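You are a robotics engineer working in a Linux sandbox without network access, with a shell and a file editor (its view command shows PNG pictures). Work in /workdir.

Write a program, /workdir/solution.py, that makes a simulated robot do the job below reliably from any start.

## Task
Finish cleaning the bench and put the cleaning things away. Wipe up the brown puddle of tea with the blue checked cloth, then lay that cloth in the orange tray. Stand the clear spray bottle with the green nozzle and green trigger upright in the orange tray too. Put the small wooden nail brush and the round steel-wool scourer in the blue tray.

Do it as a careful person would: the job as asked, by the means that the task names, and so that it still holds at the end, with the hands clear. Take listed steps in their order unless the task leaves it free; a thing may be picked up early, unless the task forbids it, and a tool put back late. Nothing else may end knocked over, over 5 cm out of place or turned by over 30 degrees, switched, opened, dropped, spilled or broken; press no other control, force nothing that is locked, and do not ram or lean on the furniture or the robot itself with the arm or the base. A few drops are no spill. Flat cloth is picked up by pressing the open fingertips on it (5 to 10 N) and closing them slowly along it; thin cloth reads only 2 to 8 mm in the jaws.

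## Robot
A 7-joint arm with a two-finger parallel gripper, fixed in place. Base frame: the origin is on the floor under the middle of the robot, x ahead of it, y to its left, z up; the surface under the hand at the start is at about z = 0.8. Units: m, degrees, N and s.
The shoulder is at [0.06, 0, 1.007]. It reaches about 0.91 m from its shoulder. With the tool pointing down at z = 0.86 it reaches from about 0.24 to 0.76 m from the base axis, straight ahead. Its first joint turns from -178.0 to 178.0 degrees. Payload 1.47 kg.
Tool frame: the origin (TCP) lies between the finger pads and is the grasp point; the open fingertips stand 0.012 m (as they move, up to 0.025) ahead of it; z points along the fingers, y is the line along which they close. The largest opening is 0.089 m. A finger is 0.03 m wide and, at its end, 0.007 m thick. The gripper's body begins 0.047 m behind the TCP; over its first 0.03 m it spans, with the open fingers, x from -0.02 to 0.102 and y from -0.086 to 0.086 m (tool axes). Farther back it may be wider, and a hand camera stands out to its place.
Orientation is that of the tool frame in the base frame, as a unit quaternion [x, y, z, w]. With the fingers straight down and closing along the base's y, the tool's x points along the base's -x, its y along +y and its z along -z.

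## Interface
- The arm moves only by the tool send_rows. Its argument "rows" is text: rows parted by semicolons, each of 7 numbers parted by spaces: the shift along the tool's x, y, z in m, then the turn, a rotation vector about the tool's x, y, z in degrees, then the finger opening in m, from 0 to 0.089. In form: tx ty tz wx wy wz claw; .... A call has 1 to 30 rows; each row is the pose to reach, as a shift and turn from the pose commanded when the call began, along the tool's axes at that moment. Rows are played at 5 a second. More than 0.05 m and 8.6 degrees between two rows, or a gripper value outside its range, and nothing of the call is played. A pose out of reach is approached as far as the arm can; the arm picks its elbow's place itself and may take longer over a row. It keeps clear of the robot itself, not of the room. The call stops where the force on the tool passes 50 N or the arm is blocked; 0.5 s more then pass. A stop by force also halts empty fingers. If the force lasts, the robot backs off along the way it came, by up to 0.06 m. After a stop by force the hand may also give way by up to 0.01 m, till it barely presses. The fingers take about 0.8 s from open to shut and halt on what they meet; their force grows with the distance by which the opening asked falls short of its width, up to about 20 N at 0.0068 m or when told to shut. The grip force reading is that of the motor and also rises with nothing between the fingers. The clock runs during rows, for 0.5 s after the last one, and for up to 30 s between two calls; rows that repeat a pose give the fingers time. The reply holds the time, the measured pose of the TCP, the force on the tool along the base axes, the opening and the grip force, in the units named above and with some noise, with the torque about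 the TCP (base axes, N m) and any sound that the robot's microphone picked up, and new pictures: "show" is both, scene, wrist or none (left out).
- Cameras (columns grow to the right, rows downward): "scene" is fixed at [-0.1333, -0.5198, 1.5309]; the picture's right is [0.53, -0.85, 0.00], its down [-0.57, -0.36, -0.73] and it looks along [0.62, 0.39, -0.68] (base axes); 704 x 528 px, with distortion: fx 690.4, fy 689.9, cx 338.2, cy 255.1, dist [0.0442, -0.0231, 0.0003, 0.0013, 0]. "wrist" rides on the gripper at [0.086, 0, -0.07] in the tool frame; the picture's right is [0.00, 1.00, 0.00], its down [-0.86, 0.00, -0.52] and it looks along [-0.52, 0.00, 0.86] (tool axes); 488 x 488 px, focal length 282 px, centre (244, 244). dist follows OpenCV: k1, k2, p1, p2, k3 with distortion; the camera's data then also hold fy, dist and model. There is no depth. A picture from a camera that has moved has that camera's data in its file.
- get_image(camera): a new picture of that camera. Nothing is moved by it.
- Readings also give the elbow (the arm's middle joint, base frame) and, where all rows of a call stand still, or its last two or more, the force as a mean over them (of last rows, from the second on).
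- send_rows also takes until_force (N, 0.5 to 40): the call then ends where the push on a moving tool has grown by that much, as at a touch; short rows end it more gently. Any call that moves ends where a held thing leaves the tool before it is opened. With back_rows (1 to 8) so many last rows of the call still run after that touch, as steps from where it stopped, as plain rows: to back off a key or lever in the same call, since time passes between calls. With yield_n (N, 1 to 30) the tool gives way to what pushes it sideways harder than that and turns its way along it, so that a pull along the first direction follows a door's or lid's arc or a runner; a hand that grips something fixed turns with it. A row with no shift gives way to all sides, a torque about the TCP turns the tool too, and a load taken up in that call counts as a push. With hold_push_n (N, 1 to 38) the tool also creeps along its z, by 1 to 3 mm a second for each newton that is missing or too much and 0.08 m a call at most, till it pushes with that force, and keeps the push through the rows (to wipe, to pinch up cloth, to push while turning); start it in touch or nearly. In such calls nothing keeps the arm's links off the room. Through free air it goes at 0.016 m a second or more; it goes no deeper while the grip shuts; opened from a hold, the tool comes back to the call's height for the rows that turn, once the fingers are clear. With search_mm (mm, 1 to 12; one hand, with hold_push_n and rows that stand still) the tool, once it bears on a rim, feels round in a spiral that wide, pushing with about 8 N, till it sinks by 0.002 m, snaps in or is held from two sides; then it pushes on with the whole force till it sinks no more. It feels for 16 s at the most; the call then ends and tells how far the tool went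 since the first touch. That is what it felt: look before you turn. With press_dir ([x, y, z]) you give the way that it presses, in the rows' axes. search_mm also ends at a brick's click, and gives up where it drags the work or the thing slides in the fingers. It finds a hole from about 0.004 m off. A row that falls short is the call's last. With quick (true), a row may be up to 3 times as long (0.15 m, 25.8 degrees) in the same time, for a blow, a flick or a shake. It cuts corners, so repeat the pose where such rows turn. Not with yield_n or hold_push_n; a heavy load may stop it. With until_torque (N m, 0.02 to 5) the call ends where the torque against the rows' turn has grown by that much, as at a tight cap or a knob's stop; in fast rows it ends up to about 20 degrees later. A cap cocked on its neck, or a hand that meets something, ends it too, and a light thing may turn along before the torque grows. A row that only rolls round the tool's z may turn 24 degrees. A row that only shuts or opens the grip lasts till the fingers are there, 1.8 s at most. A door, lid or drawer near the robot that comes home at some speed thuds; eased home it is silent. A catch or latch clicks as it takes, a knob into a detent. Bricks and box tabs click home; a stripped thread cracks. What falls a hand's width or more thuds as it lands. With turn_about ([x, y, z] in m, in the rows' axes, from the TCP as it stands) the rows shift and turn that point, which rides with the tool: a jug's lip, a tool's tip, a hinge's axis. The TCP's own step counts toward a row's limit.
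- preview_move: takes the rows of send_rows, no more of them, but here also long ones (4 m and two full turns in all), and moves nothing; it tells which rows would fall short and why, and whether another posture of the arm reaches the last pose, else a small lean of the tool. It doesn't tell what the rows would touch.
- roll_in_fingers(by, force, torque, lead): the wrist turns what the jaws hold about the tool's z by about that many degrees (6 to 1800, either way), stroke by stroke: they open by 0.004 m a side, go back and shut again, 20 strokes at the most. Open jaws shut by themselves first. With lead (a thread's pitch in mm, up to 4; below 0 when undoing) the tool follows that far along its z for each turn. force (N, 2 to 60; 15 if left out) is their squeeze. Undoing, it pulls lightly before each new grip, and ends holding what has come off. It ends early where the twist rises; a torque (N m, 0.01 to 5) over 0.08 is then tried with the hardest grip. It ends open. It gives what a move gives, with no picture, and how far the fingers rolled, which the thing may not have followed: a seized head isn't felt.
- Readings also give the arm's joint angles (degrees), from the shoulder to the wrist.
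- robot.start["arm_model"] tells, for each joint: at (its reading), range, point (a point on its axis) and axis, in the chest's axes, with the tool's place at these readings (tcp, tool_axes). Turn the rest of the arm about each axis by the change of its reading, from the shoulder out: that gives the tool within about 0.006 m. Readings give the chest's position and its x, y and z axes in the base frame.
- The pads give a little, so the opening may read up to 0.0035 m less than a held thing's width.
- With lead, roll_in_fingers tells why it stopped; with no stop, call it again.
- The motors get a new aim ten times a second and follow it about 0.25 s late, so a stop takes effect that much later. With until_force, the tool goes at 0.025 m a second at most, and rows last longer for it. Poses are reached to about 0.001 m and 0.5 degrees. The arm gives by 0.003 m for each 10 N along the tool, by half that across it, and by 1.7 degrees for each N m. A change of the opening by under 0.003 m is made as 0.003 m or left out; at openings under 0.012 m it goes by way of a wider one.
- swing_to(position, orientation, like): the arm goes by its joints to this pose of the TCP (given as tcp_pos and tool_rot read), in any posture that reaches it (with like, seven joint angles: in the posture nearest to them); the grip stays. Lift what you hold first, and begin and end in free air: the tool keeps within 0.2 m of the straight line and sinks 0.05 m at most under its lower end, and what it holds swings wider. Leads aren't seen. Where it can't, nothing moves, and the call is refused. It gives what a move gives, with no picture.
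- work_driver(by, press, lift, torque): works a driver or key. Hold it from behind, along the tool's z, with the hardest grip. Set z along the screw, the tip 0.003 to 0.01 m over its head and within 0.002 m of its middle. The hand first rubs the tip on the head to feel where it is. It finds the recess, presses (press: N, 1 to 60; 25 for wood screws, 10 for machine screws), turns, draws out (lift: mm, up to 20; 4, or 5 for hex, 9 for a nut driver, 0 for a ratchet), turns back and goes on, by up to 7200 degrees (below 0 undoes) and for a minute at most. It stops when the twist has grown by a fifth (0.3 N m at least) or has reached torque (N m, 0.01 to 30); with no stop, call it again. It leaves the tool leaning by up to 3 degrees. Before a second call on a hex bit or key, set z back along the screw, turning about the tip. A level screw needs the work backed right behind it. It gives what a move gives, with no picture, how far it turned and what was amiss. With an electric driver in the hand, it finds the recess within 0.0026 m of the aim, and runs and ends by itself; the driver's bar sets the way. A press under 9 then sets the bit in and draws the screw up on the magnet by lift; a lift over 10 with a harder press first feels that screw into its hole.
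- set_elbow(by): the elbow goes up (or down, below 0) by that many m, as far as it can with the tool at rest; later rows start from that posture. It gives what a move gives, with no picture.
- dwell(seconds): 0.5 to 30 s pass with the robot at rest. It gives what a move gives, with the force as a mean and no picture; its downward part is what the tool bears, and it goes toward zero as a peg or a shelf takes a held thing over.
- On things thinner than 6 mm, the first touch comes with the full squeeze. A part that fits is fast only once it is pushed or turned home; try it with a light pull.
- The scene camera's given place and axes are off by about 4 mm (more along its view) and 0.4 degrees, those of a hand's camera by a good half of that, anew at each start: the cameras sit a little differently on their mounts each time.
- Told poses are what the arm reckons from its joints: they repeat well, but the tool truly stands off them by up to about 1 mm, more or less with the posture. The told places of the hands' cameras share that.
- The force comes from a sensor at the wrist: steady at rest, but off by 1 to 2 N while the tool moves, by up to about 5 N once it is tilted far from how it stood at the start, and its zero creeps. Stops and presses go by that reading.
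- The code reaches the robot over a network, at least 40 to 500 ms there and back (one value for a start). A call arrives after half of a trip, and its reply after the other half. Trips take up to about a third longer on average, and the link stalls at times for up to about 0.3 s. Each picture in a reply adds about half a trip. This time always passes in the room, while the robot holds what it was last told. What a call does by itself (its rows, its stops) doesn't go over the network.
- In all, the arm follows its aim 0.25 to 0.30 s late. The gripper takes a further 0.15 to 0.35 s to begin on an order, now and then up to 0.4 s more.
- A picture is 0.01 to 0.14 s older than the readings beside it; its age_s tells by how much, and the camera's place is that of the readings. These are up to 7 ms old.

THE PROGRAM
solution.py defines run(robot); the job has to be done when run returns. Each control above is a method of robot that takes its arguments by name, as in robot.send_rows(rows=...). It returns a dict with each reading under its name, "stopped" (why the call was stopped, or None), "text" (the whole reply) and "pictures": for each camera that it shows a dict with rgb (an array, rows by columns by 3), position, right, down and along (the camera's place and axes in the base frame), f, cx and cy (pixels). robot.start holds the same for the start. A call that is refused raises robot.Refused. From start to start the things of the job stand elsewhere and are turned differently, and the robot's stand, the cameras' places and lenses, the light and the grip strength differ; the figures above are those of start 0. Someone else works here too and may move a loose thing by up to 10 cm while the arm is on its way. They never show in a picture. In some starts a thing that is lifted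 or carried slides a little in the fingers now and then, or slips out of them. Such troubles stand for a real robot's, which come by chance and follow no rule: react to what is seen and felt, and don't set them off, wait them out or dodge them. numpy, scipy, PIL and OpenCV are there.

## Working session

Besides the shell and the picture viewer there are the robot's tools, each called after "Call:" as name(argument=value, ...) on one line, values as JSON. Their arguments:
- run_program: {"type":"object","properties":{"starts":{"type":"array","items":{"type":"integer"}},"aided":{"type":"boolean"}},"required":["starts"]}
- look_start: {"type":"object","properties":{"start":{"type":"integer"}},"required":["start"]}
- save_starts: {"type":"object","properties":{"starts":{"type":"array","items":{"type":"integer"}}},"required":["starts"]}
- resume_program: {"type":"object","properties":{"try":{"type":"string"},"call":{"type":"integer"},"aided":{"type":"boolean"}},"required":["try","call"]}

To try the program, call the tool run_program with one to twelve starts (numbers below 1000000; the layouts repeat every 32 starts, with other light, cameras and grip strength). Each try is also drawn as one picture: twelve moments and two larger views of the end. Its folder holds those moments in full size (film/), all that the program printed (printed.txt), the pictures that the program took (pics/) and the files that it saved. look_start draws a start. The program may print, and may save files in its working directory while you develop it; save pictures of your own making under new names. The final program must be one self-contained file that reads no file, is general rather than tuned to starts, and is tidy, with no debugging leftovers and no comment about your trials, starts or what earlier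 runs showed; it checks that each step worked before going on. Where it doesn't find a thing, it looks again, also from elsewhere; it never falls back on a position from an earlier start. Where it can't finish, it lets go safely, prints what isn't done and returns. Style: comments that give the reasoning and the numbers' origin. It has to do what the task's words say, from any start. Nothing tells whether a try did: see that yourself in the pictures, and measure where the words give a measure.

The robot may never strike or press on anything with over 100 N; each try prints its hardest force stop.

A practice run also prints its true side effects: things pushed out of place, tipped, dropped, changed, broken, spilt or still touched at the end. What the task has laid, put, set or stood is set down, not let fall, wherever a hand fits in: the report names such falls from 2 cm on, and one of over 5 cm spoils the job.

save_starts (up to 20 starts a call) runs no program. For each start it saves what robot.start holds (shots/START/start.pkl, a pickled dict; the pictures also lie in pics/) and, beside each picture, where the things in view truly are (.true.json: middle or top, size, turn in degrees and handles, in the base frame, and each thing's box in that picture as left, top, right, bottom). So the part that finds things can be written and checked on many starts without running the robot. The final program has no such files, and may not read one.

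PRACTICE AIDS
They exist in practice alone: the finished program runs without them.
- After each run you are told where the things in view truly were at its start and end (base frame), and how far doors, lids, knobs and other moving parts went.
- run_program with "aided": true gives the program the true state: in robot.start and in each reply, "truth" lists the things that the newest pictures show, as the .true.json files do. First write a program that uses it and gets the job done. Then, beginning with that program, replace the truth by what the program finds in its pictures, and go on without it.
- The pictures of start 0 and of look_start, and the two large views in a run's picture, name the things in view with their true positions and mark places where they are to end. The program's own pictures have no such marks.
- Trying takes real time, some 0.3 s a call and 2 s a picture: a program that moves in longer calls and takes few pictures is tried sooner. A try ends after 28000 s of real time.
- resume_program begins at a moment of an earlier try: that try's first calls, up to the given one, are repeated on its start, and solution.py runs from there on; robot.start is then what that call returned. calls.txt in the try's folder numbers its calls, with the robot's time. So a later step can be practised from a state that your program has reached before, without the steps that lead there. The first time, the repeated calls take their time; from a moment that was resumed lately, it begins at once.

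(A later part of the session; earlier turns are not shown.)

```bash
cd /workdir; cat src/a_head.py src/b_see.py
```

```text
"""Wipe up the tea, then put the cloth, the spray bottle, the nail brush and the scourer in their trays.

Everything is found with the wrist camera, which is the better calibrated of the two and can be
taken to wherever it sees well.  The file has four parts: seeing (colour maps, and outlines of known
size fitted to them), the room (what the arm must keep clear of), moving (a model of the arm that
tries out poses and paths before they are sent) and the job itself.
Lengths are in m, forces in N and angles in degrees, all in the base frame unless said otherwise.
"""
import contextlib
import math
from dataclasses import dataclass, replace

import cv2
import numpy as np
from scipy import ndimage, spatial
from scipy.spatial.transform import Rotation

UP = np.array([0.0, 0.0, 1.0])
SHOULDER = np.array([0.06, 0.0])     # from the robot's data
BENCH = 0.8                          # from the robot's data; every set-down is ended by touch
OPEN = 0.089                         # largest opening of the jaws

# The things' measured sizes.
TRAY_OUTER = np.array([0.135, 0.113])      # half length and half width, at the rim
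TRAY_INNER = np.array([0.115, 0.093])      # the same at the floor
TRAY_FLOOR = BENCH + 0.004
TRAY_RIM = BENCH + 0.053
BRUSH_SIZE = np.array([0.095, 0.036, 0.034])
SCOURER_RADIUS, SCOURER_HEIGHT = 0.037, 0.035
BOTTLE_RADIUS = 0.04


class Mishap(Exception):
    """Something did not go as planned; the step is begun again from a fresh look."""


class Lost(Mishap):
    """A thing was not seen from anywhere."""


@dataclass
class Thing:
    """Where something stands: its middle, its turn, and how well the pictures bear that out."""
    xy: np.ndarray
    yaw: float = 0.0
    score: float = 1.0
    fallen: bool = False
    patch: np.ndarray = None      # the points that a flat thing covers

    def place(self, local, z=0.0):
        """Points given in the thing's own axes, in the base frame."""
        return np.asarray(local) @ spin(self.yaw).T + [*self.xy, z]

    def local(self, points):
        """The x and y of base-frame points in the thing's own axes."""
        return (np.asarray(points)[..., :2] - self.xy) @ spin(self.yaw)[:2, :2]


def spin(yaw):
    """Rotation matrices about the vertical."""
    return Rotation.from_rotvec(np.multiply.outer(yaw, UP), degrees=True).as_matrix()


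def ramp(x, low, high):
    """A soft threshold: 0 below low, 1 above high."""
    return np.clip((x - low) / (high - low), 0.0, 1.0)


def norm(v):
    return np.linalg.norm(v, axis=-1)


def wrap(angle, period=360.0):
    return (angle + period / 2) % period - period / 2


def azimuth(xy):
    """The direction of a place as seen from the shoulder."""
    offset = np.asarray(xy)[..., :2] - SHOULDER
    return np.degrees(np.arctan2(offset[..., 1], offset[..., 0]))


def radius(xy):
    return norm(np.asarray(xy)[..., :2] - SHOULDER)


def polar(direction, distance, z):
    return np.array([*SHOULDER, z]) + distance * spin(direction)[:, 0]


def box_distance(xy, half):
    """Signed distance from a rectangle round the origin: below zero inside."""
    beyond = np.abs(xy) - half
    return norm(np.maximum(beyond, 0.0)) + np.minimum(beyond.max(-1), 0.0)


def grid(centre, half, step, z=0.0):
    """A level square of points, indexed [x, y]."""
    ticks = np.arange(-round(half / step), round(half / step) + 1) * step
    x, y = np.meshgrid(centre[0] + ticks, centre[1] + ticks, indexing="ij")
    return np.stack([x, y, np.full_like(x, z)], -1).astype(np.float32)


def circle(size, z, count):
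    return [(size * math.cos(a), size * math.sin(a), z) for a in np.arange(count) * 2 * math.pi / count]


def ball_points(balls, margin):
    """Points on the surface of balls (x, y, z, radius), grown by a margin."""
    ways = circle(1.0, 0.0, 8) + circle(0.7, 0.7, 4) + circle(0.7, -0.7, 4)
    return np.concatenate([balls[:, :3] + (balls[:, 3:] + margin) * way for way in ways])


def fingertip(gap):
    """How far the fingertips stand ahead of the TCP: the fingers swing forward as they close."""
    return float(np.interp(gap, [0.0, 0.03, 0.055, 0.075, OPEN], [0.025, 0.025, 0.022, 0.017, 0.012]))


# ---------------------------------------------------------------------------------------- seeing

class View:
    """One wrist picture, as maps (0 to 1) of how much each pixel looks like each material."""

    def __init__(self, picture, tcp, tool, gap, load=None):
        self.eye = np.array(picture["position"], np.float32)
        self.axes = np.array([picture["right"], picture["down"], picture["along"]], np.float32)
        self.focal = np.array([picture["f"], picture.get("fy", picture["f"])], np.float32)
        self.centre = np.array([picture["cx"], picture["cy"]], np.float32)
        self.radial = picture.get("dist", (0.0, 0.0))[:2]
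        rgb = np.asarray(picture["rgb"], np.float32)
        self.hidden = self._hand_mask(rgb.shape[:2], tcp, tool, gap, load)
        self.maps = self._materials(rgb)
        for image in self.maps.values():
            image[self.hidden] = np.nan

    def project(self, points):
        """Pixel places of points; those behind the camera come out far off the picture."""
        seen = (np.asarray(points, np.float32) - self.eye) @ self.axes.T
        flat = np.clip(seen[..., :2] / np.maximum(seen[..., 2:], 1e-3), -2.0, 2.0)
        flat[seen[..., 2] < 1e-3] = 2.0
        square = (flat ** 2).sum(-1, keepdims=True)
        flat *= 1 + self.radial[0] * square + self.radial[1] * square ** 2
        return flat * self.focal + self.centre

    def sample(self, image, points):
        """A map's values at points (a 2-D array of them); NaN where the picture does not show them."""
        return cv2.remap(image, self.project(points), None, cv2.INTER_LINEAR,
                         borderMode=cv2.BORDER_CONSTANT, borderValue=math.nan)

    def share(self, material, on, off=None):
        """The mean of a material's map over the points that show, less that over their partners in `off`."""
        values = self.sample(self.maps[material], on[None])
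        if off is not None:
            values -= self.sample(self.maps[material], off[None])
        return np.nansum(values) / max(np.isfinite(values).sum(), 1)

    def cover(self, mask, points):
        """Fill the outline of some points in a mask."""
        cv2.fillConvexPoly(mask, cv2.convexHull(self.project(points).astype(np.int32)), 1)

    def _hand_mask(self, shape, tcp, tool, gap, load):
        """The pixels that the hand and its load cover, with room for the mount's error."""
        mask = np.zeros(shape, np.uint8)
        parts = [] if load is None else [ball_points(load.balls, 0.01)]
        tip = fingertip(gap)
        for side in (-1, 1):
            inner = gap / 2 - 0.003
            finger = [(x, side * (inner + y), tip + z) for x in (-0.018, 0.018)
                      for y, z in ((0, 0.003), (0.012, 0.003), (0.021, -0.01), (0.023, -0.056), (0, -0.056))]
            link = [(x, side * y, z) for x in (-0.013, 0.013)
                    for y, z in ((inner, tip - 0.036), (inner + 0.024, tip - 0.036),
                                 (0.053 + 0.4 * gap, -0.037 - 0.2 * gap), (0.03, -0.065))]
            parts += [finger, link]
        for part in parts:
            self.cover(mask, np.array(part) @ tool.T + tcp)
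        mask[round(0.905 * shape[0]):] = 1        # the gripper's body fills the lowest rows
        return mask > 0

    def _materials(self, rgb):
        """Colours are taken as log ratios to the grey bench in the same picture.

        That cancels exposure and colour cast.  Each threshold lies between the values measured on
        the material (red, blue, light; given beside it) and those of its nearest look-alike.
        """
        log = np.log(cv2.GaussianBlur(rgb, (0, 0), 0.8) + 8)
        red, blue, light = log[..., 0] - log[..., 1], log[..., 2] - log[..., 1], log[..., 1]
        grey = (np.hypot(red, blue) < 0.25) & (light > math.log(60)) & ~self.hidden
        if grey.sum() < 2000:
            grey = ~self.hidden
        red, blue, light = (channel - np.median(channel[grey]) for channel in (red, blue, light))
        chroma = np.hypot(red, blue)
        neutral = 1 - ramp(chroma, 0.12, 0.22)
        speckle = cv2.GaussianBlur(np.abs(light - cv2.GaussianBlur(light, (0, 0), 2.5)), (0, 0), 3)
        maps = {
            # orange tray: 0.6 to 0.8, -0.2 to -0.4, any; red cloth: 0.45, -0.03, -0.5
            "orange": ramp(red, 0.28, 0.45) * ramp(-blue, 0.06, 0.14) * (1 - ramp(-blue, 0.6, 0.8)),
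            # blue plastic: -0.5, 0.6 to 0.8, -0.5
            "blue": ramp(blue, 0.25, 0.5),
            # blue checks: -0.06, 0.15 to 0.45, -0.4
            "checks": ramp(blue, 0.07, 0.15) * (1 - ramp(blue, 0.48, 0.58)) * (1 - ramp(-red, 0.3, 0.42)),
            # tea: 0.07, -0.19, -0.26
            "tea": (ramp(-blue, 0.07, 0.12) * (1 - ramp(-blue, 0.33, 0.42)) * ramp(red, -0.05, 0.0)
                    * (1 - ramp(red, 0.13, 0.18)) * ramp(-light, 0.0, 0.1)),
            # wood: 0.22, -0.28, 0; the big yellow brush: 0.15, -0.65
            "wood": (ramp(red, 0.1, 0.16) * (1 - ramp(red, 0.33, 0.42))
                     * ramp(-blue, 0.15, 0.22) * (1 - ramp(-blue, 0.42, 0.52))),
            # the nail brush's bristles, with wood showing between them: 0.08 to 0.19, -0.06 to -0.17, -0.44
            "bristles": (ramp(red, 0.03, 0.07) * (1 - ramp(red, 0.25, 0.33)) * ramp(-blue, 0.0, 0.04)
                         * (1 - ramp(-blue, 0.19, 0.24)) * ramp(-light, 0.1, 0.25)),
            # steel wool: 0, 0, -0.6, and speckled, which shadows are not
            "steel": (cv2.GaussianBlur(neutral, (0, 0), 1.5) * ramp(speckle, 0.03, 0.06)
                      * ramp(-cv2.GaussianBlur(light, (0, 0), 2), 0.15, 0.35)),
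            # trigger and nozzle: -0.85 to -1.2 in both; the sponge's top: -0.5, -0.3
            "green": ramp(-red, 0.3, 0.65) * ramp(-blue, 0.3, 0.65),
            # spray heads: 0, 0.05, 0.35 to 0.5
            "white": neutral * ramp(light, 0.15, 0.3),
            # anything that is neither bench nor a shadow on it
            "other": np.maximum(ramp(chroma, 0.12, 0.2), ramp(light, 0.16, 0.26)),
        }
        maps["brush"] = np.minimum(maps["wood"] + maps["bristles"], 1.0)
        # in the orange tray, whatever is neither orange nor glare is cloth
        maps["fabric"] = (1 - maps["orange"]) * (1 - ramp(cv2.GaussianBlur(light, (0, 0), 2), -0.22, -0.02))
        maps["tea"][light > 0.25] = np.nan       # a lamp's glare hides what is under it
        return {name: image.astype(np.float32) for name, image in maps.items()}


def fuse(views, material, points, unseen=0.0):
    """The mean of a material's map over all views that show each point."""
    samples = np.array([view.sample(view.maps[material], points) for view in views])
    count = np.isfinite(samples).sum(0)
    return np.where(count > 0, np.nansum(samples, 0) / np.maximum(count, 1), unseen).astype(np.float32)


def within_reach(points):
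    """Between the robot's own column and the farthest that the fingers get at the bench's height."""
    return (radius(points) > 0.19) & (radius(points) < 0.9)


class Outline:
    """A thing's known shape: points that should show a material, and points beside them that should not.

    Each part is (material, weight, points on, points off), in the thing's own axes with z in the base
    frame.  The score is the weighted mean on less the mean off: 1 for a perfect fit, 0 for none.
    """

    def __init__(self, parts, period, least, fallen=False):
        self.period = period      # the turn that repeats the shape
        self.least = least        # the score to pass: midway between the thing's and its best look-alike's
        self.fallen = fallen
        self.parts = [(material, np.array([*on, *off], float),
                       weight * np.array([1 / len(on)] * len(on) + [-1 / len(off)] * len(off)))
                      for material, weight, on, off in parts]
        self.extent = max(norm(points[:, :2]).max() for _, points, _ in self.parts)

    def find(self, views, centre=SHOULDER, half=1.0, allowed=within_reach):
        """The best fit within a square, or None where nothing fits well enough."""
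        return self.confirm(views, self._search(views, centre, half, allowed))

    def _search(self, views, centre, half, allowed):
        """Try every place, 5 mm apart, and turns that move the farthest point by 12 mm."""
        step = 0.005
        border = math.ceil(self.extent / step) + 1
        places = grid(centre, half, step)
        wide = grid(centre, (len(places) // 2 + border) * step, step)
        layers = {}
        for material, points, _ in self.parts:
            for z in set(points[:, 2]):
                layers[material, z] = fuse(views, material, wide + np.float32(z) * UP.astype(np.float32))
        barred = -9.0 * ~allowed(places)
        best = Thing(np.array(centre), 0.0, -math.inf)
        for yaw in np.arange(0.0, self.period, math.degrees(0.012 / self.extent)):
            score = barred.astype(np.float32)
            for material, points, weights in self.parts:
                shifts = np.round((points @ spin(yaw).T)[:, :2] / step).astype(int) + border
                for (i, j), z, weight in zip(shifts, points[:, 2], weights):
                    score += np.float32(weight) * layers[material, z][i:i + len(score), j:j + len(score)]
            peak = np.unravel_index(score.argmax(), score.shape)
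            if score[peak] > best.score:
                best = Thing(places[peak][:2].astype(float), yaw, score[peak])
        return best

    def confirm(self, views, thing):
        """The best fit within about 0.015 m of an expected one, or None where nothing fits there.

        It goes to the weighted middle of the score's peak, which is flat where the points have slack.
        """
        pose = np.array([*thing.xy, thing.yaw])
        ticks = np.linspace(-1, 1, 9)
        offsets = np.stack(np.meshgrid(ticks, ticks, ticks), -1).reshape(-1, 3)
        for span in (0.008, 0.006, 0.005):
            poses = pose + offsets * [span, span, math.degrees(span / self.extent)]
            score = 0.0
            for material, points, weights in self.parts:
                placed = points @ spin(poses[:, 2]).transpose(0, 2, 1) + poses[:, None] * [1, 1, 0]
                score = score + fuse(views, material, placed) @ weights
            pose = np.average(poses, 0, np.exp((score - score.max()) / 0.02))
        if score.max() < self.least:
            return None
        return Thing(pose[:2], wrap(pose[2], self.period), float(score.max()), self.fallen)


def rectangle(half, z, count, short=0.0):
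    """Points along the four sides of a rectangle, ending short of its corners."""
    along = np.linspace(-1, 1, count)
    return ([(t * (half[0] - short), side * half[1], z) for t in along for side in (-1, 1)]
            + [(side * half[0], t * (half[1] - short), z) for t in along for side in (-1, 1)])


def strips(ys, half, z, count=5):
    """Points along some lines that run with the x axis."""
    return [(x, y, z) for x in np.linspace(-half, half, count) for y in ys]


def tray_outline(material):
    """The rim's outer edge, which is the tray's outline from above because its walls slope in."""
    on = rectangle(TRAY_OUTER - 0.005, TRAY_RIM, 9, 0.02) + rectangle(TRAY_OUTER - 0.014, TRAY_RIM, 4, 0.02)
    return Outline([(material, 1.0, on, rectangle(TRAY_OUTER + 0.005, TRAY_RIM, 9, 0.03))], 180.0, 0.45)


def bottle_outline(material, foot, least):
    """A clear spray bottle is known by its top alone.  Its x runs from its axis toward the nozzle."""
    def beside(points, y):
        return [(x, side * y, z) for x, _, z in points for side in (-1, 1)]

    nozzle, head = foot + 0.264, foot + 0.262
    coloured = [(0.051, 0, nozzle), (0.059, 0, nozzle), (0.062, 0, foot + 0.222),
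                (0.072, 0, foot + 0.215), (0.084, 0, foot + 0.207)]
    collar = [(0, side * 0.015, foot + 0.207) for side in (-1, 1)]
    white = [(x, y, head) for x in (-0.025, -0.01, 0.01, 0.025, 0.038) for y in (-0.004, 0.004)]
    not_coloured = beside(coloured[2:], 0.014) + beside(collar, 0.027) + [(0.104, 0, foot + 0.207), (0.03, 0, head)]
    not_white = beside(white[::2], 0.019) + [(0.055, 0, nozzle), (-0.052, 0, head)]
    return Outline([(material, 0.6, coloured + collar, not_coloured), ("white", 0.4, white, not_white)],
                   360.0, least)


ORANGE_TRAY = tray_outline("orange")
BLUE_TRAY = tray_outline("blue")
GREEN_BOTTLE = bottle_outline("green", BENCH, 0.55)
# From right above, the head hides the trigger and lies grey in the hand's shadow: nozzle and collar remain.
GREEN_TOP = Outline([("green", 0.6, [(x, y, BENCH + 0.268) for x in (0.05, 0.056) for y in (-0.004, 0.004)],
                      [(0.054, y, BENCH + 0.266) for y in (-0.012, 0.012)] + [(0.04, y, BENCH + 0.27) for y in (-0.003, 0.003)]),
                     ("green", 0.4, [(x, y, BENCH + 0.212) for x in (-0.004, 0.004) for y in (-0.017, 0.017)],
                      [(0, y, BENCH + 0.212) for y in (-0.024, 0.024)])], 360.0, 0.45)
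BLUE_BOTTLE = bottle_outline("blue", TRAY_FLOOR, 0.2)      # blue before blue: a weaker contrast
# The brush's wooden back is its upper 0.02 m; the scourer is widest half way up.
BRUSH = Outline([("wood", 1.0, rectangle((0.041, 0.012), BENCH + 0.026, 5, 0.004)
                  + strips((-0.004, 0.004), 0.028, BENCH + 0.03),
                  rectangle((0.055, 0.026), BENCH + 0.026, 5, 0.012))], 180.0, 0.75)
# On its side, the brush shows the edge of its back, and toward its own +y the bristles.
BRUSH_SIDE = Outline([("wood", 0.8, strips((-0.012, -0.002), 0.04, BENCH + 0.03),
                       strips((-0.024, 0.01), 0.035, BENCH + 0.03) + strips((-0.012, -0.002), 0.056, BENCH + 0.03, 2)),
                      ("steel", 0.2, strips((0.009, 0.013), 0.034, BENCH + 0.028),
                       strips((-0.023, -0.027), 0.034, BENCH + 0.028))], 360.0, 0.75, fallen=True)
BRUSH_UPTURNED = Outline([("brush", 0.6, rectangle((0.041, 0.012), BENCH + 0.02, 5, 0.004),
                           rectangle((0.056, 0.028), BENCH + 0.02, 5, 0.012)),
                          ("bristles", 0.4, strips((-0.005, 0.005), 0.028, BENCH + 0.026),
                           strips((-0.03, 0.03), 0.028, BENCH + 0.02))], 180.0, 0.8, fallen=True)
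# From afar, the scourer's frayed edge takes on the colour of what it lies on.
SCOURER = Outline([("steel", 1.0, circle(0.024, BENCH + 0.02, 16), circle(0.046, BENCH + 0.02, 16))], 1.0, 0.76)
SCOURER_NEAR = Outline([("steel", 1.0, circle(0.03, BENCH + 0.02, 16) + circle(0.016, BENCH + 0.02, 8),
                         circle(0.047, BENCH + 0.02, 16))], 1.0, 0.45)


def disc(width):
    return cv2.getStructuringElement(cv2.MORPH_ELLIPSE, (width, width))


def patches(views, material, z, centre, half, step, level, smallest):
    """The connected patches of a material on a level, as arrays of points, the largest first.

    Anything narrower than `smallest` is dropped: the edges of other colours blend into thin false lines.
    """
    points = grid(centre, half, step, z)
    found = cv2.GaussianBlur(fuse(views, material, points), (0, 0), smallest / step / 4) > level
    found = ndimage.binary_opening(found, disc(round(smallest / step) | 1))
    labels, count = ndimage.label(ndimage.binary_fill_holes(found))
    return sorted((points[labels == k + 1][:, :2].astype(float) for k in range(count)), key=len, reverse=True)
```

```bash
cd /workdir; cat src/c_room.py src/d_move.py src/e_plan.py
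```

```text
# -------------------------------------------------------------------------------------- the room

# Shapes are sets of balls (x, y, z, radius) in a thing's own axes, with z up from its foot.
BOTTLE_BALLS = np.array(
    [(*point, 0.01) for point in circle(0.03, 0.01, 8)]                                         # foot
    + [(0, 0, 0.04, 0.04), (0, 0, 0.062, 0.04), (0, 0, 0.085, 0.04), (0, 0, 0.108, 0.04)]       # body
    + [(0, 0, 0.135, 0.032), (0, 0, 0.165, 0.023), (0, 0, 0.19, 0.023), (0, 0, 0.21, 0.021)]    # neck
    + [(0, 0, 0.235, 0.017), (-0.008, 0, 0.257, 0.018), (0.012, 0, 0.257, 0.018), (0.032, 0, 0.257, 0.018),
       (-0.032, 0, 0.262, 0.01), (0.056, 0, 0.264, 0.011)]                                      # head
    + [(0.047, 0, 0.234, 0.012), (0.066, 0, 0.219, 0.01), (0.086, 0, 0.205, 0.009)])            # trigger
BRUSH_BALLS = np.array([(x, y, z, 0.009) for x in (-0.039, -0.02, 0.0, 0.02, 0.039)
                        for y in (-0.009, 0.009) for z in (0.009, 0.025)])
SCOURER_BALLS = np.array([(*point, 0.0175) for point in circle(0.0195, 0.0175, 8)])
# The pinched cloth hangs as a bundle 0.11 long and 0.045 wide, 0.07 below the TCP.
BUNDLE_BALLS = np.array([(x, 0, z, 0.024) for x in (-0.036, -0.012, 0.012, 0.036) for z in (0.024, 0.045)])
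BUNDLE_DROP = 0.07


def standing(balls, thing, foot):
    """A shape's balls in the base frame."""
    return np.column_stack([thing.place(balls[:, :3], foot), balls[:, 3]])


class Room:
    """What the arm must keep clear of: the trays, the things of known shape, and all other clutter."""

    CELL = 0.008      # of the clutter map
    FAR = 0.13        # distances beyond this make no difference

    def __init__(self):
        self.trays = {}
        self.balls = {}
        self.corner = self.field = None

    def distance(self, points):
        """How far points are from the nearest thing (the bench apart); below zero inside one."""
        flat = points.reshape(-1, 3).astype(np.float32)
        nearest = np.full(len(flat), self.FAR, np.float32)
        if self.field is not None:
            nearest = ndimage.map_coordinates(self.field, ((flat - self.corner) / self.CELL).T, order=1, cval=self.FAR)
        low = flat[:, 2] < TRAY_RIM + self.FAR
        for tray in self.trays.values():
            xy, z = tray.local(flat[low]), flat[low, 2]
            slope = 0.009 * ramp(z, TRAY_FLOOR, TRAY_RIM)        # the walls lean out to a rim 0.01 wide
            sideways = np.maximum(box_distance(xy, TRAY_OUTER), -box_distance(xy, TRAY_INNER) + slope)
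            nearest[low] = np.minimum(nearest[low], box_distance(np.column_stack([sideways, z - TRAY_RIM]) + 1, 1.0))
        for balls in self.balls.values():
            middle = balls[:, :3].mean(0)
            near = norm(flat - middle) < (norm(balls[:, :3] - middle) + balls[:, 3]).max() + self.FAR
            apart = spatial.distance.cdist(flat[near], balls[:, :3]) - balls[:, 3]
            nearest[near] = np.minimum(nearest[near], apart.min(1))
        return nearest.reshape(points.shape[:-1])

    def map_clutter(self, views, flat_things):
        """Carve out the space through which the views see the bench; the rest may be solid.

        The known things are left out of the vote, as they have better models.  What remains is
        taken as solid from its top down, because the hand only ever comes from above.
        """
        hulls = [tray.place(rectangle(TRAY_OUTER + 0.008, z, 2)) for tray in self.trays.values()
                 for z in (BENCH, TRAY_RIM)]
        hulls += [ball_points(balls, 0.007) for balls in self.balls.values()]
        hulls += [np.concatenate([np.insert(patch, 2, BENCH, 1) + way for way in circle(0.015, 0.0, 8)])
                  for patch in flat_things]
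        low_votes, high_votes = [], []
        for view in views:
            known = np.zeros(view.hidden.shape, np.uint8)
            for hull in hulls:
                view.cover(known, hull)
            # White bottles are grey where shaded: closing joins their labels, highlights and caps.
            vote = cv2.morphologyEx(np.nan_to_num(view.maps["other"]) * (1 - known), cv2.MORPH_CLOSE, disc(21))
            # A known thing may hide something low behind it.  Thin high parts need slack to be hit at all.
            low_votes.append(np.where(known | view.hidden, np.float32(np.nan), vote))
            high_votes.append(np.where(view.hidden, np.float32(np.nan), cv2.dilate(vote, disc(5))))
        cells = grid(SHOULDER, 1.0, self.CELL, BENCH)
        heights = np.arange(0.0, 0.42, self.CELL)
        top = np.full(cells.shape[:2], -1.0)
        possible = radius(cells) > 0.15               # nearer in is the robot's own column
        for z in heights[heights < 0.29][1:]:         # the tallest bottles measure 0.275 m
            votes = low_votes if z < 0.06 else high_votes
            samples = np.array([view.sample(vote, cells + z * UP) for view, vote in zip(views, votes)])
            count = np.isfinite(samples).sum(0)
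            solid = possible & (count >= 3) & (np.nansum(samples, 0) > 0.76 * count)
            top[ndimage.binary_opening(solid, np.ones((2, 2)))] = z
            if z < 0.06 <= z + self.CELL:             # nothing floats; a trigger overhangs by 0.05 m at most
                possible = ndimage.distance_transform_edt(top < 0) * self.CELL < 0.055
        self.top = top
        solid = heights <= top[..., None]
        field = ndimage.distance_transform_edt(~solid) - ndimage.distance_transform_edt(solid) + solid - 0.5
        self.corner, self.field = cells[0, 0], np.minimum(field * self.CELL, self.FAR).astype(np.float32)


# ---------------------------------------------------------------------------------------- moving
# A pose is (x, y, z, yaw, lean, roll) of the TCP.  With all three angles at zero the fingers point
# down and the camera's side of the hand faces +x; lean tips the fingers toward the camera's side.

def frames(poses):
    """The tool's axes, as the columns of a matrix, at each pose."""
    poses = np.asarray(poses, float)
    turns = Rotation.from_euler("ZYX", poses[..., 3:].reshape(-1, 3) * [1, -1, 1], degrees=True)
    return turns.as_matrix().reshape(*poses.shape[:-1], 3, 3) * [1, -1, -1]


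def shifted(poses, shift):
    """Poses moved without being turned."""
    return poses + np.concatenate([shift, np.zeros_like(shift)], -1)


def carried(points, poses):
    """Points given in the tool's axes, in the base frame at each pose."""
    return points[:, :3] @ np.swapaxes(frames(poses), -1, -2) + np.asarray(poses)[..., None, :3]


def lowest(balls, poses):
    """The height of the lowest point of balls that ride on the tool."""
    return (carried(balls, poses)[..., 2] - balls[:, 3]).min(-1)


def span(moves):
    """The length of moves, a turn counting as the arc that the camera on its stalk sweeps."""
    return norm(moves[..., :3]) + np.radians(norm(moves[..., 3:])) * 0.12


def finger_balls(gap):
    tip = fingertip(gap)
    return np.array([(x, side * (gap / 2 + y), tip - back, size) for side in (-1, 1)
                     for y, back, size, xs in ((0.0035, 0.005, 0.005, (-0.0105, -0.0035, 0.0035, 0.0105)),
                                               (0.007, 0.017, 0.008, (-0.008, 0.008)),
                                               (0.007, 0.031, 0.008, (-0.008, 0.008))) for x in xs])


def hand_balls(gap):
    """The whole hand, measured from pictures; all but the fingers has 0.005 m added for safety."""
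    knuckle = np.array([0, gap / 2 + 0.009, fingertip(gap) - 0.046, 0.012])
    corner = np.array([0, 0.04 + 0.38 * gap, -0.044 - 0.27 * gap, 0.011])
    root = np.array([0, 0.035, -0.09, 0.011])
    links = [ball * [1, side, 1, 1] for side in (-1, 1)
             for ball in (knuckle, (knuckle + corner) / 2, corner, (corner + root) / 2)]
    body = [(0, y, z, size) for z, size, ys in ((-0.072, 0.028, (-0.025, 0, 0.025)), (-0.1, 0.034, (-0.018, 0.018)),
                                                (-0.13, 0.038, (-0.014, 0.014))) for y in ys]
    flange = [(0, 0, z, 0.041) for z in (-0.165, -0.205, -0.245)] + [(0, -0.05, -0.165, 0.011)]
    camera = [(0.093, 0, -0.082, 0.02), (0.065, 0, -0.1, 0.014), (-0.042, 0, -0.09, 0.02), (-0.042, 0, -0.108, 0.02)]
    return np.vstack([finger_balls(gap), np.array(links + body + flange + camera) + [0, 0, 0, 0.005]])


@dataclass
class Load:
    """A thing in the jaws: its balls, its middle and its upward axis, all in the tool's axes."""
    balls: np.ndarray
    middle: np.ndarray
    upward: np.ndarray

    @classmethod
    def grasped(cls, balls, thing, foot, pose):
        tool = frames(pose)
        inside = (thing.place(balls[:, :3], foot) - pose[:3]) @ tool
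        middle = (thing.place([0, 0, balls[:, 2].mean()], foot) - pose[:3]) @ tool
        return cls(np.column_stack([inside, balls[:, 3]]), middle, tool[2])


class Arm:
    """The arm's kinematics, for many postures at once.  Joint angles are in radians here."""

    # Radii of the balls in `links`, from pictures of the arm, with 0.01 m added for the posture's doubt.
    RADII = np.array([0.042, 0.042, 0.043, 0.043, 0.045, 0.047, 0.05, 0.05, 0.055, 0.06, 0.06, 0.06]) + 0.01

    def __init__(self, start):
        model, chest = start["arm_model"], np.array(start["chest axes"])
        self.points = np.array(model["point"]) @ chest + start["chest position"]
        self.axes = np.array(model["axis"]) @ chest
        self.axes /= norm(self.axes)[:, None]
        self.tcp = np.array(model["tcp"]) @ chest + start["chest position"]
        self.tool = (np.array(model["tool_axes"]) @ chest).T
        self.angles, self.limits = np.radians(model["at"]), np.radians(model["range"])

    def forward(self, joints):
        """A point on each joint's axis, each axis, the TCP and the tool's axes."""
        turn, shift = np.tile(np.eye(3), (len(joints), 1, 1)), np.zeros((len(joints), 3))
        points, axes = [], []
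        for point, axis, angle in zip(self.points, self.axes, (joints - self.angles).T[..., None, None]):
            points.append(turn @ point + shift)
            axes.append(turn @ axis)
            cross = np.cross(np.eye(3), axis)
            turn = turn @ (np.eye(3) + np.sin(angle) * cross + (1 - np.cos(angle)) * (cross @ cross))
            shift = points[-1] - turn @ point
        return np.stack(points, 1), np.stack(axes, 1), turn @ self.tcp + shift, turn @ self.tool

    def follow(self, joints, paths):
        """The postures along paths, with the least joint motion, as the arm's own controller takes them."""
        joints = np.tile(joints, (len(paths), 1))
        postures = []
        for goal, goal_tool in zip(paths[..., :3].swapaxes(0, 1), frames(paths).swapaxes(0, 1)):
            for _ in range(2):
                points, axes, tcp, tool = self.forward(joints)
                jacobian = np.concatenate([np.cross(axes, tcp[:, None] - points), axes], 2)
                error = np.concatenate([goal - tcp, np.cross(tool, goal_tool, axis=1).sum(2) / 2], 1)
                damped = jacobian.swapaxes(1, 2) @ jacobian + 1e-4 * np.eye(6)
                step = (jacobian @ np.linalg.solve(damped, error[..., None]))[..., 0]
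                joints = joints + step / np.maximum(1.0, np.abs(step).max(1, keepdims=True) / 0.5)
            postures.append(joints)
        return np.stack(postures, 1)

    def links(self, joints, goals):
        """Ball centres along the arm, and each posture's strain: 0 when easy, 1 or more when barred."""
        points, axes, tcp, tool = self.forward(joints)
        shoulder, elbow, wrist = points[:, 1], points[:, 3], points[:, 5]
        across, along, aside = axes[:, 3], axes[:, 4], -axes[:, 5]        # the forearm's end lies to one side
        centres = [(wrist + tcp - 0.245 * tool[..., 2]) / 2, wrist, wrist + 0.05 * aside,
                   wrist - 0.05 * along + 0.045 * aside, wrist - 0.1 * along + 0.02 * aside,
                   wrist - 0.15 * along, wrist - 0.2 * along, wrist - 0.25 * along,
                   (wrist - 0.22 * along + elbow) / 2, elbow + 0.045 * across, elbow - 0.045 * across,
                   0.7 * elbow + 0.3 * shoulder - 0.04 * across]
        spare = np.minimum(joints - self.limits[:, 0], self.limits[:, 1] - joints).min(1)
        strain = np.max([ramp(norm(tcp - goals[:, :3]), 0.001, 0.1) * 30,        # falls short
                         ramp(norm(wrist - shoulder), 0.62, 0.65) * 1.25,        # straight at 0.649 m
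                         ramp(-np.degrees(joints[:, 5]), -25.0, 10.0) * 2,       # a straight wrist spins
                         ramp(-np.degrees(spare), -15.0, 9.0) * 2,               # a joint's end stop
                         ramp(-radius(goals), -0.25, -0.13) * 2], 0)             # the robot's own column
        return np.stack(centres, 1), strain


def optimise(cost, low, high, count, given=()):
    """Sample a box, then ever closer round the best samples.  Returns the best samples, best first.

    Only the best of each cell in a grid over the first three axes stays in the race.  That keeps
    second-best regions alive, to be refined and offered too.
    """
    random = np.random.default_rng(0)
    low, high = np.array(low, float), np.array(high, float)
    samples, costs = np.empty((0, len(low))), np.empty(0)
    fresh = np.vstack([*given, random.uniform(low, high, (count, len(low)))])
    for spread in np.geomspace(0.25, 0.015, 12):
        samples, costs = np.vstack([samples, fresh]), np.concatenate([costs, cost(fresh)])
        order = np.argsort(costs)
        cells = np.floor((samples[order] - low) / (high - low + 1e-9) * 12)[:, :3]
        order = order[np.sort(np.unique(cells, axis=0, return_index=True)[1])]
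        samples, costs = samples[order], costs[order]
        parents = samples[(len(samples) * random.random(count // 3) ** 4).astype(int)]      # mostly the better ones
        steps = random.normal(0, spread, parents.shape) * random.random((len(parents), 1))
        fresh = np.clip(parents + steps * (high - low), low, high)
    return samples


def resample(corners, count):
    """Evenly spaced poses along a chain of straight moves, without the first."""
    along = np.concatenate([[0.0], np.cumsum(span(np.diff(corners, axis=0)) + 1e-9)])
    marks = np.linspace(0, along[-1], count + 1)[1:]
    return np.column_stack([np.interp(marks, along, column) for column in corners.T])


class Hand:
    """The real arm: sends poses as rows, and keeps the latest reading and what the jaws hold."""

    def __init__(self, robot):
        self.robot, self.reading = robot, robot.start
        self.opening, self.load = OPEN, None

    @property
    def tool(self):
        return Rotation.from_quat(self.reading["tool_rot"]).as_matrix()

    @property
    def pose(self):
        angles = Rotation.from_matrix(self.tool * [1, -1, -1]).as_euler("ZYX", degrees=True)
        return self.unwound(np.array([*self.reading["tcp_pos"], *(angles * [1, -1, 1])]))

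    @property
    def joints(self):
        return np.radians(self.reading["joint angles"])

    @property
    def gap(self):
        return self.reading["finger_gap"]

    @staticmethod
    def unwound(poses):
        """The yaw is counted from "camera outward", so that no turn runs into the last joint's stop."""
        poses = np.array(poses, float)
        poses[..., 3] = azimuth(poses) + wrap(poses[..., 3] - azimuth(poses))
        return poses

    def send(self, poses, openings=None, **options):
        """Play poses as one call.  Returns why it was stopped, if it was."""
        poses = np.array(poses, float)
        openings = [self.opening] * len(poses) if openings is None else openings
        shifts = (poses[:, :3] - self.reading["tcp_pos"]) @ self.tool
        turns = Rotation.from_matrix(self.tool.T @ frames(poses)).as_rotvec(degrees=True)
        rows = "; ".join(" ".join(f"{value:.5f}" for value in row) for row in np.column_stack([shifts, turns, openings]))
        self.reading, self.opening = self.robot.send_rows(rows=rows, **options), float(openings[-1])
        if "left the tool" in (self.reading["stopped"] or ""):
            self.load = None
        return self.reading["stopped"]

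    def rows(self, corners, step):
        """Rows from here through some poses, at most `step` m and 6 degrees apart."""
        rows = [self.pose]
        for corner in corners:
            move = np.array(corner, float) - rows[-1]
            move[3] = move[3] if abs(wrap(move[3])) > 30 else wrap(move[3])
            count = max(1, math.ceil(norm(move[:3]) / step), math.ceil(np.abs(move[3:]).sum() / 6))
            rows += list(rows[-1] + move * np.arange(1, count + 1)[:, None] / count)
        return rows[1:]

    def move(self, *corners, step=0.04, slack=0.01):
        """Go through free air.  The last row is repeated, so that the arm is at rest for a picture."""
        rows = self.rows(corners, step)
        rows.append(rows[-1])
        for first in range(0, len(rows), 28):
            if self.send(rows[first:first + 28]):
                raise Mishap(self.reading["stopped"])
        if norm(self.pose[:3] - rows[-1][:3]) > slack:
            raise Mishap("the arm fell short of its pose")

    def feel(self, goal, force, step=0.005):
        """Go slowly toward a pose.  Returns whether something was touched on the way."""
        rows = self.rows([goal], step)
        for first in range(0, len(rows), 30):
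            stopped = self.send(rows[first:first + 30], until_force=force)
            if stopped and "force" not in stopped:
                raise Mishap(stopped)
            if stopped:
                return True
        return False

    def grip(self, opening, rows, **options):
        """Work the jaws evenly over so many rows, and give them three more to arrive."""
        openings = [*np.linspace(min(self.gap, OPEN), opening, rows + 1)[1:], *[opening] * 3]
        return self.send([self.pose] * len(openings), openings, **options)

    def swing(self, pose):
        """Go by the joints, high above everything, into the posture with the elbow straight up."""
        like = [float(azimuth(pose)), -10.0, 0.0, 85.0, 0.0, 75.0, float(azimuth(pose) - pose[3])]
        try:
            self.reading = self.robot.swing_to(position=[float(v) for v in pose[:3]], like=like,
                                               orientation=Rotation.from_matrix(frames(pose)).as_quat().tolist())
        except self.robot.Refused:
            pass            # rows reach the same pose, in a less tidy posture
        self.move(pose, slack=math.inf)      # a picture carries its camera's place, so near enough will do

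    def look(self):
        picture = self.robot.get_image(camera="wrist")["pictures"]["wrist"]
        return View(picture, self.pose[:3], self.tool, self.gap, self.load)


HIGH = 1.2            # from this height of the TCP up, even a swing clears the tallest bottle (1.076)
CARRY_HEIGHT = 0.02   # least height of hand and load over the bench: room for a thing to slide in the jaws


@dataclass
class Approach:
    """A pose of the hand, the hover pose from which it is reached in a straight line, and its merit."""
    pose: np.ndarray
    hover: np.ndarray
    cost: float
    clearance: float


class Planner:
    """Tries poses and paths on the model of the arm, and picks those with the most room."""

    def __init__(self, arm, hand, room):
        self.arm, self.hand, self.room = arm, hand, room

    def assess(self, paths, balls, checked):
        """Clearance and strain at the last so many poses of paths that begin where the arm is."""
        joints = self.arm.follow(self.hand.joints, paths)[:, -checked:]
        paths = paths[:, -checked:]
        links, strain = self.arm.links(joints.reshape(-1, 7), paths.reshape(-1, 6))
        clearance = np.minimum((self.room.distance(links) - Arm.RADII).min(-1).reshape(-1, checked),
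                               (self.room.distance(carried(balls, paths)) - balls[:, 3]).min(-1))
        return clearance, strain.reshape(-1, checked)

    def approaches(self, poses_of, low, high, balls, rise, count=1200):
        """The best ways to a pose, best first.

        `poses_of` turns samples from the box (low, high) into poses and a cost of their own.  The way
        in is searched too, anywhere from straight down to along the fingers.
        """
        def hovers(poses, slant):
            way = frames(poses)[..., 2]
            way = way / -way[:, 2:] * slant[:, None] - UP * (1 - slant[:, None])
            return shifted(poses, -rise * way)

        def tried(samples):
            poses, own_cost = poses_of(samples[:, :-1])
            poses = self.hand.unwound(poses)
            hover = hovers(poses, samples[:, -1])
            paths = np.concatenate([np.linspace(self.hand.pose, hover, 7, axis=1)[:, 1:],
                                    np.linspace(hover, poses, 5, axis=1)[:, 1:]], 1)
            clearance, strain = self.assess(paths, balls, 5)
            clearance, strain = clearance.min(1), strain.max(1)
            cost = own_cost + crowding(clearance) + 3 * strain ** 2 + 30 * np.maximum(strain - 1, 0)
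            return poses, hover, cost, np.where(strain < 1, clearance, -1.0)

        best = optimise(lambda samples: tried(samples)[2], [*low, 0.0], [*high, 1.0], count)
        return [Approach(*parts) for parts in zip(*tried(best))]

    def route(self, goal, balls):
        """A path to a pose, and its least clearance.

        A path may bulge to the side at two places and turn the hand early or late.  It goes from its
        first height to a cruising height, and from that to its last.
        """
        start, loaded = self.hand.pose, self.hand.load is not None
        low, high = BENCH + 0.03, max(HIGH, start[2], goal[2])
        stations = int(np.clip(span(goal - start) / 0.025, 10, 40))
        share = np.linspace(0, 1, 41)

        def paths_of(samples):
            bulges = 0.25 * (samples[:, :4] * np.abs(samples[:, :4])).reshape(-1, 2, 2)
            turn_from, turn_over, height, level_by, leave_at, leave_over = samples[:, 4:].T[..., None]
            cruise = low + (high - low) * height ** 2
            paths = np.tile(np.linspace(start, goal, len(share)), (len(samples), 1, 1))
            paths[..., :2] += np.maximum(1 - np.abs(3 * share[:, None] - [1, 2]), 0) @ bulges
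            paths[..., 2] = (start[2] + (cruise - start[2]) * ramp(share, 0, level_by)
                             + (goal[2] - cruise) * ramp(share, leave_at, leave_at + (1 - leave_at) * leave_over))
            turned = ramp(share, turn_from, turn_from + (1 - turn_from) * turn_over)
            paths[..., 3:] = start[3:] + (goal - start)[3:] * turned[..., None]
            paths[:, 1:-1, 2] += np.maximum(BENCH + CARRY_HEIGHT - lowest(balls, paths[:, 1:-1]), 0)
            return paths

        def tried(samples):
            fine = paths_of(samples)
            paths = np.array([resample(path, stations) for path in fine])
            clearance, strain = self.assess(paths, balls, stations)
            each = 1 + 8 * tightness(clearance, 0.012) + 4 * strain ** 2 + 100 * np.maximum(strain - 1, 0)
            each += 4 * ramp(radius(paths), 0.62, 0.77)        # the tall bottles stand at the back of the bench
            if loaded:                                         # carried low, a thing that slips has not far to fall
                each += 40 * (lowest(balls, paths) - BENCH)
            return each.mean(1) * span(np.diff(fine, axis=1)).sum(1), np.where(strain < 1, clearance, -1.0).min(1)

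        straight = [0, 0, 0, 0, 0, 1, math.sqrt(max(goal[2] - low, 0) / (high - low)), 1, 0, 1]
        skimming = [[0, 0, 0, 0, 0, 0.8, 0, 0.1, leave_at, 0.3] for leave_at in (0.3, 0.5, 0.7)]
        best = np.array([straight])
        if loaded or tried(best)[1][0] < 0.03:
            best = optimise(lambda samples: tried(samples)[0], [-1, -1, -1, -1, 0, 0.2, 0, 0.03, 0, 0.1],
                            [1, 1, 1, 1, 0.7, 1, 1, 1, 0.9, 1], 240, [straight, *skimming])[:1]
        return resample(paths_of(best)[0], stations), tried(best)[1][0]


def crowding(clearance):
    """The cost of a clearance: it climbs steeply within the 0.004 m by which things' places are in doubt."""
    return 2 * tightness(clearance, 0.008) + 3 * tightness(clearance, 0.003)


def tightness(clearance, scale):
    """A cost that fades with the room to spare and grows evenly with any overlap."""
    return np.exp(-np.maximum(clearance, 0.0) / scale) + np.maximum(-clearance, 0.0) / scale * 2
```

```bash
cd /workdir; cat src/f_job.py
```

```text
# ---------------------------------------------------------------------------------- looking round

@dataclass
class Kind:
    """How one of the solid things is found and handled."""
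    outlines: tuple       # as seen from afar: upright, and fallen over
    near: Outline         # upright, as seen from the hover pose
    balls: np.ndarray
    tray: str
    opening: float        # of the jaws as they come down round it: 0.015 to 0.033 more than its width
    widest: float         # the greatest reading of the jaws that hold it
    release: float        # the opening that frees it


KINDS = {
    # taken by the flat sides of its head, which read 0.027
    "bottle": Kind((GREEN_BOTTLE,), GREEN_TOP, BOTTLE_BALLS, "orange", 0.06, 0.04, 0.06),
    "brush": Kind((BRUSH, BRUSH_SIDE, BRUSH_UPTURNED), BRUSH, BRUSH_BALLS, "blue", 0.058, 0.045, 0.052),
    # 0.074 across; the jaws squash it to 0.043
    "scourer": Kind((SCOURER,), SCOURER_NEAR, SCOURER_BALLS, "blue", OPEN, 0.072, 0.085),
}
TRAYS = {"orange": ORANGE_TRAY, "blue": BLUE_TRAY}

# What shows of a thing from close by: a material, the share of it to pass (about two thirds of the least
# that is seen with the thing in its place), points on the thing and, for a tray, points just off its rim.
RIM_MARKS = [rectangle(TRAY_OUTER + margin, TRAY_RIM, 40, 0.037 + margin) for margin in (-0.01, 0.012)]
MARKS = {
    "cloth": ("checks", 0.5, strips(np.linspace(-0.03, 0.03, 15), 0.05, BENCH + 0.008, 15)),
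    "bottle": ("green", 0.1, [point for z in (0.198, 0.204, 0.21) for point in circle(0.018, BENCH + z, 16)]),
    "brush": ("brush", 0.65, strips((-0.008, -0.003), 0.04, BENCH + 0.03, 9)),
    "scourer": ("steel", 0.6, circle(0.025, BENCH + 0.025, 16)),
    "orange": ("orange", 0.4, *RIM_MARKS),
    "blue": ("blue", 0.4, *RIM_MARKS),
}


def overview(xy, aside=0.0):
    """A pose from which the camera looks straight down on a place, or from so many degrees to its side."""
    heading = float(azimuth(xy)) + aside
    return np.array([*polar(heading, np.clip(radius(xy) - 0.09, 0.28, 0.6), HIGH + 0.02), heading, 30.0, 0.0])


class Scout:
    """Takes the camera round the bench and keeps track of where things are."""

    def __init__(self, start, hand, room, planner):
        self.hand, self.room, self.planner = hand, room, planner
        self.things = {}          # where each thing was last seen
        self.spill = None         # the middle of the puddle as first seen
        self.doubted = {}         # where a last look missed each thing
        self.surveys = 0
        camera = start["pictures"]["scene"]       # the fixed camera is aimed at the middle of the work
        position, along = np.array(camera["position"]), np.array(camera["along"])
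        self.ahead = float(azimuth(position + along * (BENCH - position[2]) / along[2]))

    def find(self, name, views, centre=SHOULDER, half=1.0):
        """The best fit for a thing within a square, or None."""
        if name == "cloth":
            return self.find_cloth(views, centre, half)
        outlines = [TRAYS[name]] if name in TRAYS else KINDS[name].outlines
        fits = [outline.find(views, centre, half) for outline in outlines]
        return max(filter(None, fits), key=lambda thing: thing.score, default=None)

    def find_cloth(self, views, centre, half):
        """The largest patch of blue checks that is not part of some blue plastic thing."""
        tray = self.things.get("blue")
        for patch in patches(views, "checks", BENCH + 0.01, centre, half, 0.003, 0.35, 0.02):
            if len(patch) * 0.003 ** 2 < 0.002:       # even bundled, the cloth covers 0.005 m2
                break
            plastic = fuse(views, "blue", np.insert(patch[::4], 2, BENCH + 0.01, 1)[None]).mean() > 0.55
            if not plastic and (tray is None or box_distance(tray.local(patch.mean(0)), TRAY_OUTER) > 0.025):
                _, (length, width), yaw = cv2.minAreaRect(patch.astype(np.float32))
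                return Thing(patch.mean(0), wrap(yaw + 90 * (width > length), 180.0), patch=patch)
        return None

    def find_tea(self, views, centre, half, smallest):
        """The patches of tea on the bare bench, the largest first."""
        return [patch for patch in patches(views, "tea", BENCH, centre, half, smallest / 4, 0.4, smallest)
                if all(box_distance(tray.local(patch.mean(0)), TRAY_OUTER) > 0 for tray in self.room.trays.values())
                and self.room.distance(np.append(patch.mean(0), BENCH + 0.01)) > 0.004]

    def tea_left(self, views):
        """What is left of the puddle, down to specks 5 mm across."""
        return self.find_tea(views, self.spill, 0.16, 0.005)

    def note(self, name, thing):
        """Keep a thing's place, and its shape among what the arm must avoid."""
        self.things[name] = thing
        if name in TRAYS:
            self.room.trays[name] = thing
        elif name in KINDS:
            self.room.balls[name] = standing(KINDS[name].balls, thing, BENCH)

    def note_blue_bottle(self, views):
        """The blue-topped bottle stays where it is, in the blue tray, and has to be worked round."""
        tray = self.things["blue"]
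        bottle = BLUE_BOTTLE.find(views, tray.xy, 0.12, lambda p: box_distance(tray.local(p), TRAY_INNER) < -0.025)
        if bottle is not None:
            self.room.balls["blue bottle"] = standing(BOTTLE_BALLS, bottle, TRAY_FLOOR)

    def in_tray(self, name, tray):
        thing, tray = self.things.get(name), self.things.get(tray) or self.locate(tray)
        if thing is None:
            return False
        if thing.patch is not None:
            return (box_distance(tray.local(thing.patch), TRAY_OUTER) < 0).mean() > 0.95
        return box_distance(tray.local(thing.xy), TRAY_INNER) < -0.01

    def rise(self):
        """Bring the empty hand up clear of everything, and open it."""
        pose = self.hand.pose
        if pose[2] < HIGH - 0.01:
            goal = np.array([*polar(azimuth(pose), np.clip(radius(pose), 0.34, 0.52), HIGH), azimuth(pose), 25.0, 0.0])
            self.hand.move(*self.planner.route(goal, hand_balls(self.hand.gap))[0], slack=0.05)
        self.hand.opening = OPEN

    def look_from(self, pose):
        self.rise()
        self.hand.swing(pose)
        return self.hand.look()

    def arc(self, directions, distance, z, lean):
        return [self.look_from(np.array([*polar(a, distance, z), a, lean, 0.0])) for a in self.ahead + directions]

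    def survey(self):
        """Look the bench over from a near and a far arc, find everything, and map the clutter.

        A view is 80 degrees wide, so each place shows in several.  Each further survey is wider and
        stands between the places of the last.
        """
        if self.surveys == 0 and self.hand.pose[2] < HIGH:      # nothing is mapped yet: straight up is the safe way
            self.hand.move(shifted(self.hand.pose, (HIGH + 0.02 - self.hand.pose[2]) * UP), slack=0.03)
        wider = 12.0 * (self.surveys % 3)
        self.surveys += 1
        views = self.arc(np.linspace(-50 - wider, 70 + wider, 5), 0.36, 1.3, 28)
        ends = [self.find(name, views) for name in ("orange", "bottle", "brush", "scourer")]
        if all(ends) and self.surveys == 1:
            directions = [azimuth(thing.xy) for thing in ends]
            self.ahead = (min(directions) + max(directions)) / 2
        views += self.arc(np.array([70 + wider]), 0.33, 1.3, 28)
        views += self.arc(np.linspace(50 + wider, -45 - wider, 7), 0.5, 1.4, 42)
        for name in (*TRAYS, *KINDS, "cloth"):
            thing = self.find(name, views)
            if thing is not None:
                self.note(name, thing)
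            elif name not in TRAYS:
                self.things.pop(name, None)
                self.room.balls.pop(name, None)
        if "blue" in self.things:
            self.note_blue_bottle(views)
        self.room.field = None
        tea = self.find_tea(views, SHOULDER, 0.9, 0.012)[:1]
        if tea and self.spill is None:
            self.spill = tea[0].mean(0)
        self.room.map_clutter(views, tea + ([self.things["cloth"].patch] if "cloth" in self.things else []))

    def look_near(self, name):
        """Look for a thing from above where it was last seen, then from either side of that."""
        last, views = self.things[name].xy, []
        for aside in (0, 14, -14):
            views.append(self.look_from(overview(last, aside)))
            thing = self.find(name, views[-1:], last, 0.25)
            if thing is not None and norm(thing.xy - last) > 0.04:      # it has moved: make sure from right above
                thing = self.find(name, [self.look_from(overview(thing.xy))], thing.xy, 0.1)
            if thing is not None:
                return thing
        return self.find(name, views, last, 0.25)

    def locate(self, name):
        """Where a thing is now.  If it is not near its last place, the whole bench is searched again."""
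        thing = self.look_near(name) if name in self.things else None
        if thing is None:
            self.survey()
            if name not in self.things:
                raise Lost(f"the {name} is nowhere to be seen")
            thing = self.look_near(name) or self.things[name]
        self.note(name, thing)
        return thing

    def look_into(self, name, aside):
        """Two views into a tray, from either side; they also fix the tray's place anew."""
        last = (self.things.get(name) or self.locate(name)).xy
        views = [self.look_from(overview(last, side * aside)) for side in (-1, 1)]
        self.note(name, self.find(name, views, last, 0.2) or self.locate(name))
        return views

    def free_floor(self):
        """Look into the orange tray.  Returns a function: how far points are from the cloths in it."""
        views = self.look_into("orange", 15)
        tray, step = self.things["orange"], 0.002
        cells = grid((0, 0), TRAY_INNER[0], step)
        fabric = cv2.GaussianBlur(fuse(views, "fabric", tray.place(cells, TRAY_FLOOR + 0.008)), (0, 0), 2) > 0.5
        fabric = ndimage.binary_opening(fabric & (box_distance(cells[..., :2], TRAY_INNER) < 0), disc(7))
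        fabric[0, 0] = True         # a corner outside the floor, for a tray with no cloth in it
        field = (ndimage.distance_transform_edt(~fabric) - ndimage.distance_transform_edt(fabric)) * step
        return lambda points: ndimage.map_coordinates(
            field, np.moveaxis((tray.local(points) - cells[0, 0, :2]) / step, -1, 0), order=1, mode="nearest")

    def is_in_place(self, name):
        """A last look from close by, since a thing may have been moved while the hand was on its way.

        A doubt is raised only once for a place: what is then found there again has not moved.
        """
        thing, (material, least, *points) = self.things[name], MARKS[name]
        if self.hand.look().share(material, *(thing.place(part) for part in points)) > least:
            return True
        doubted, self.doubted[name] = self.doubted.get(name, math.inf), thing.xy
        return norm(thing.xy - doubted) < 0.012
```

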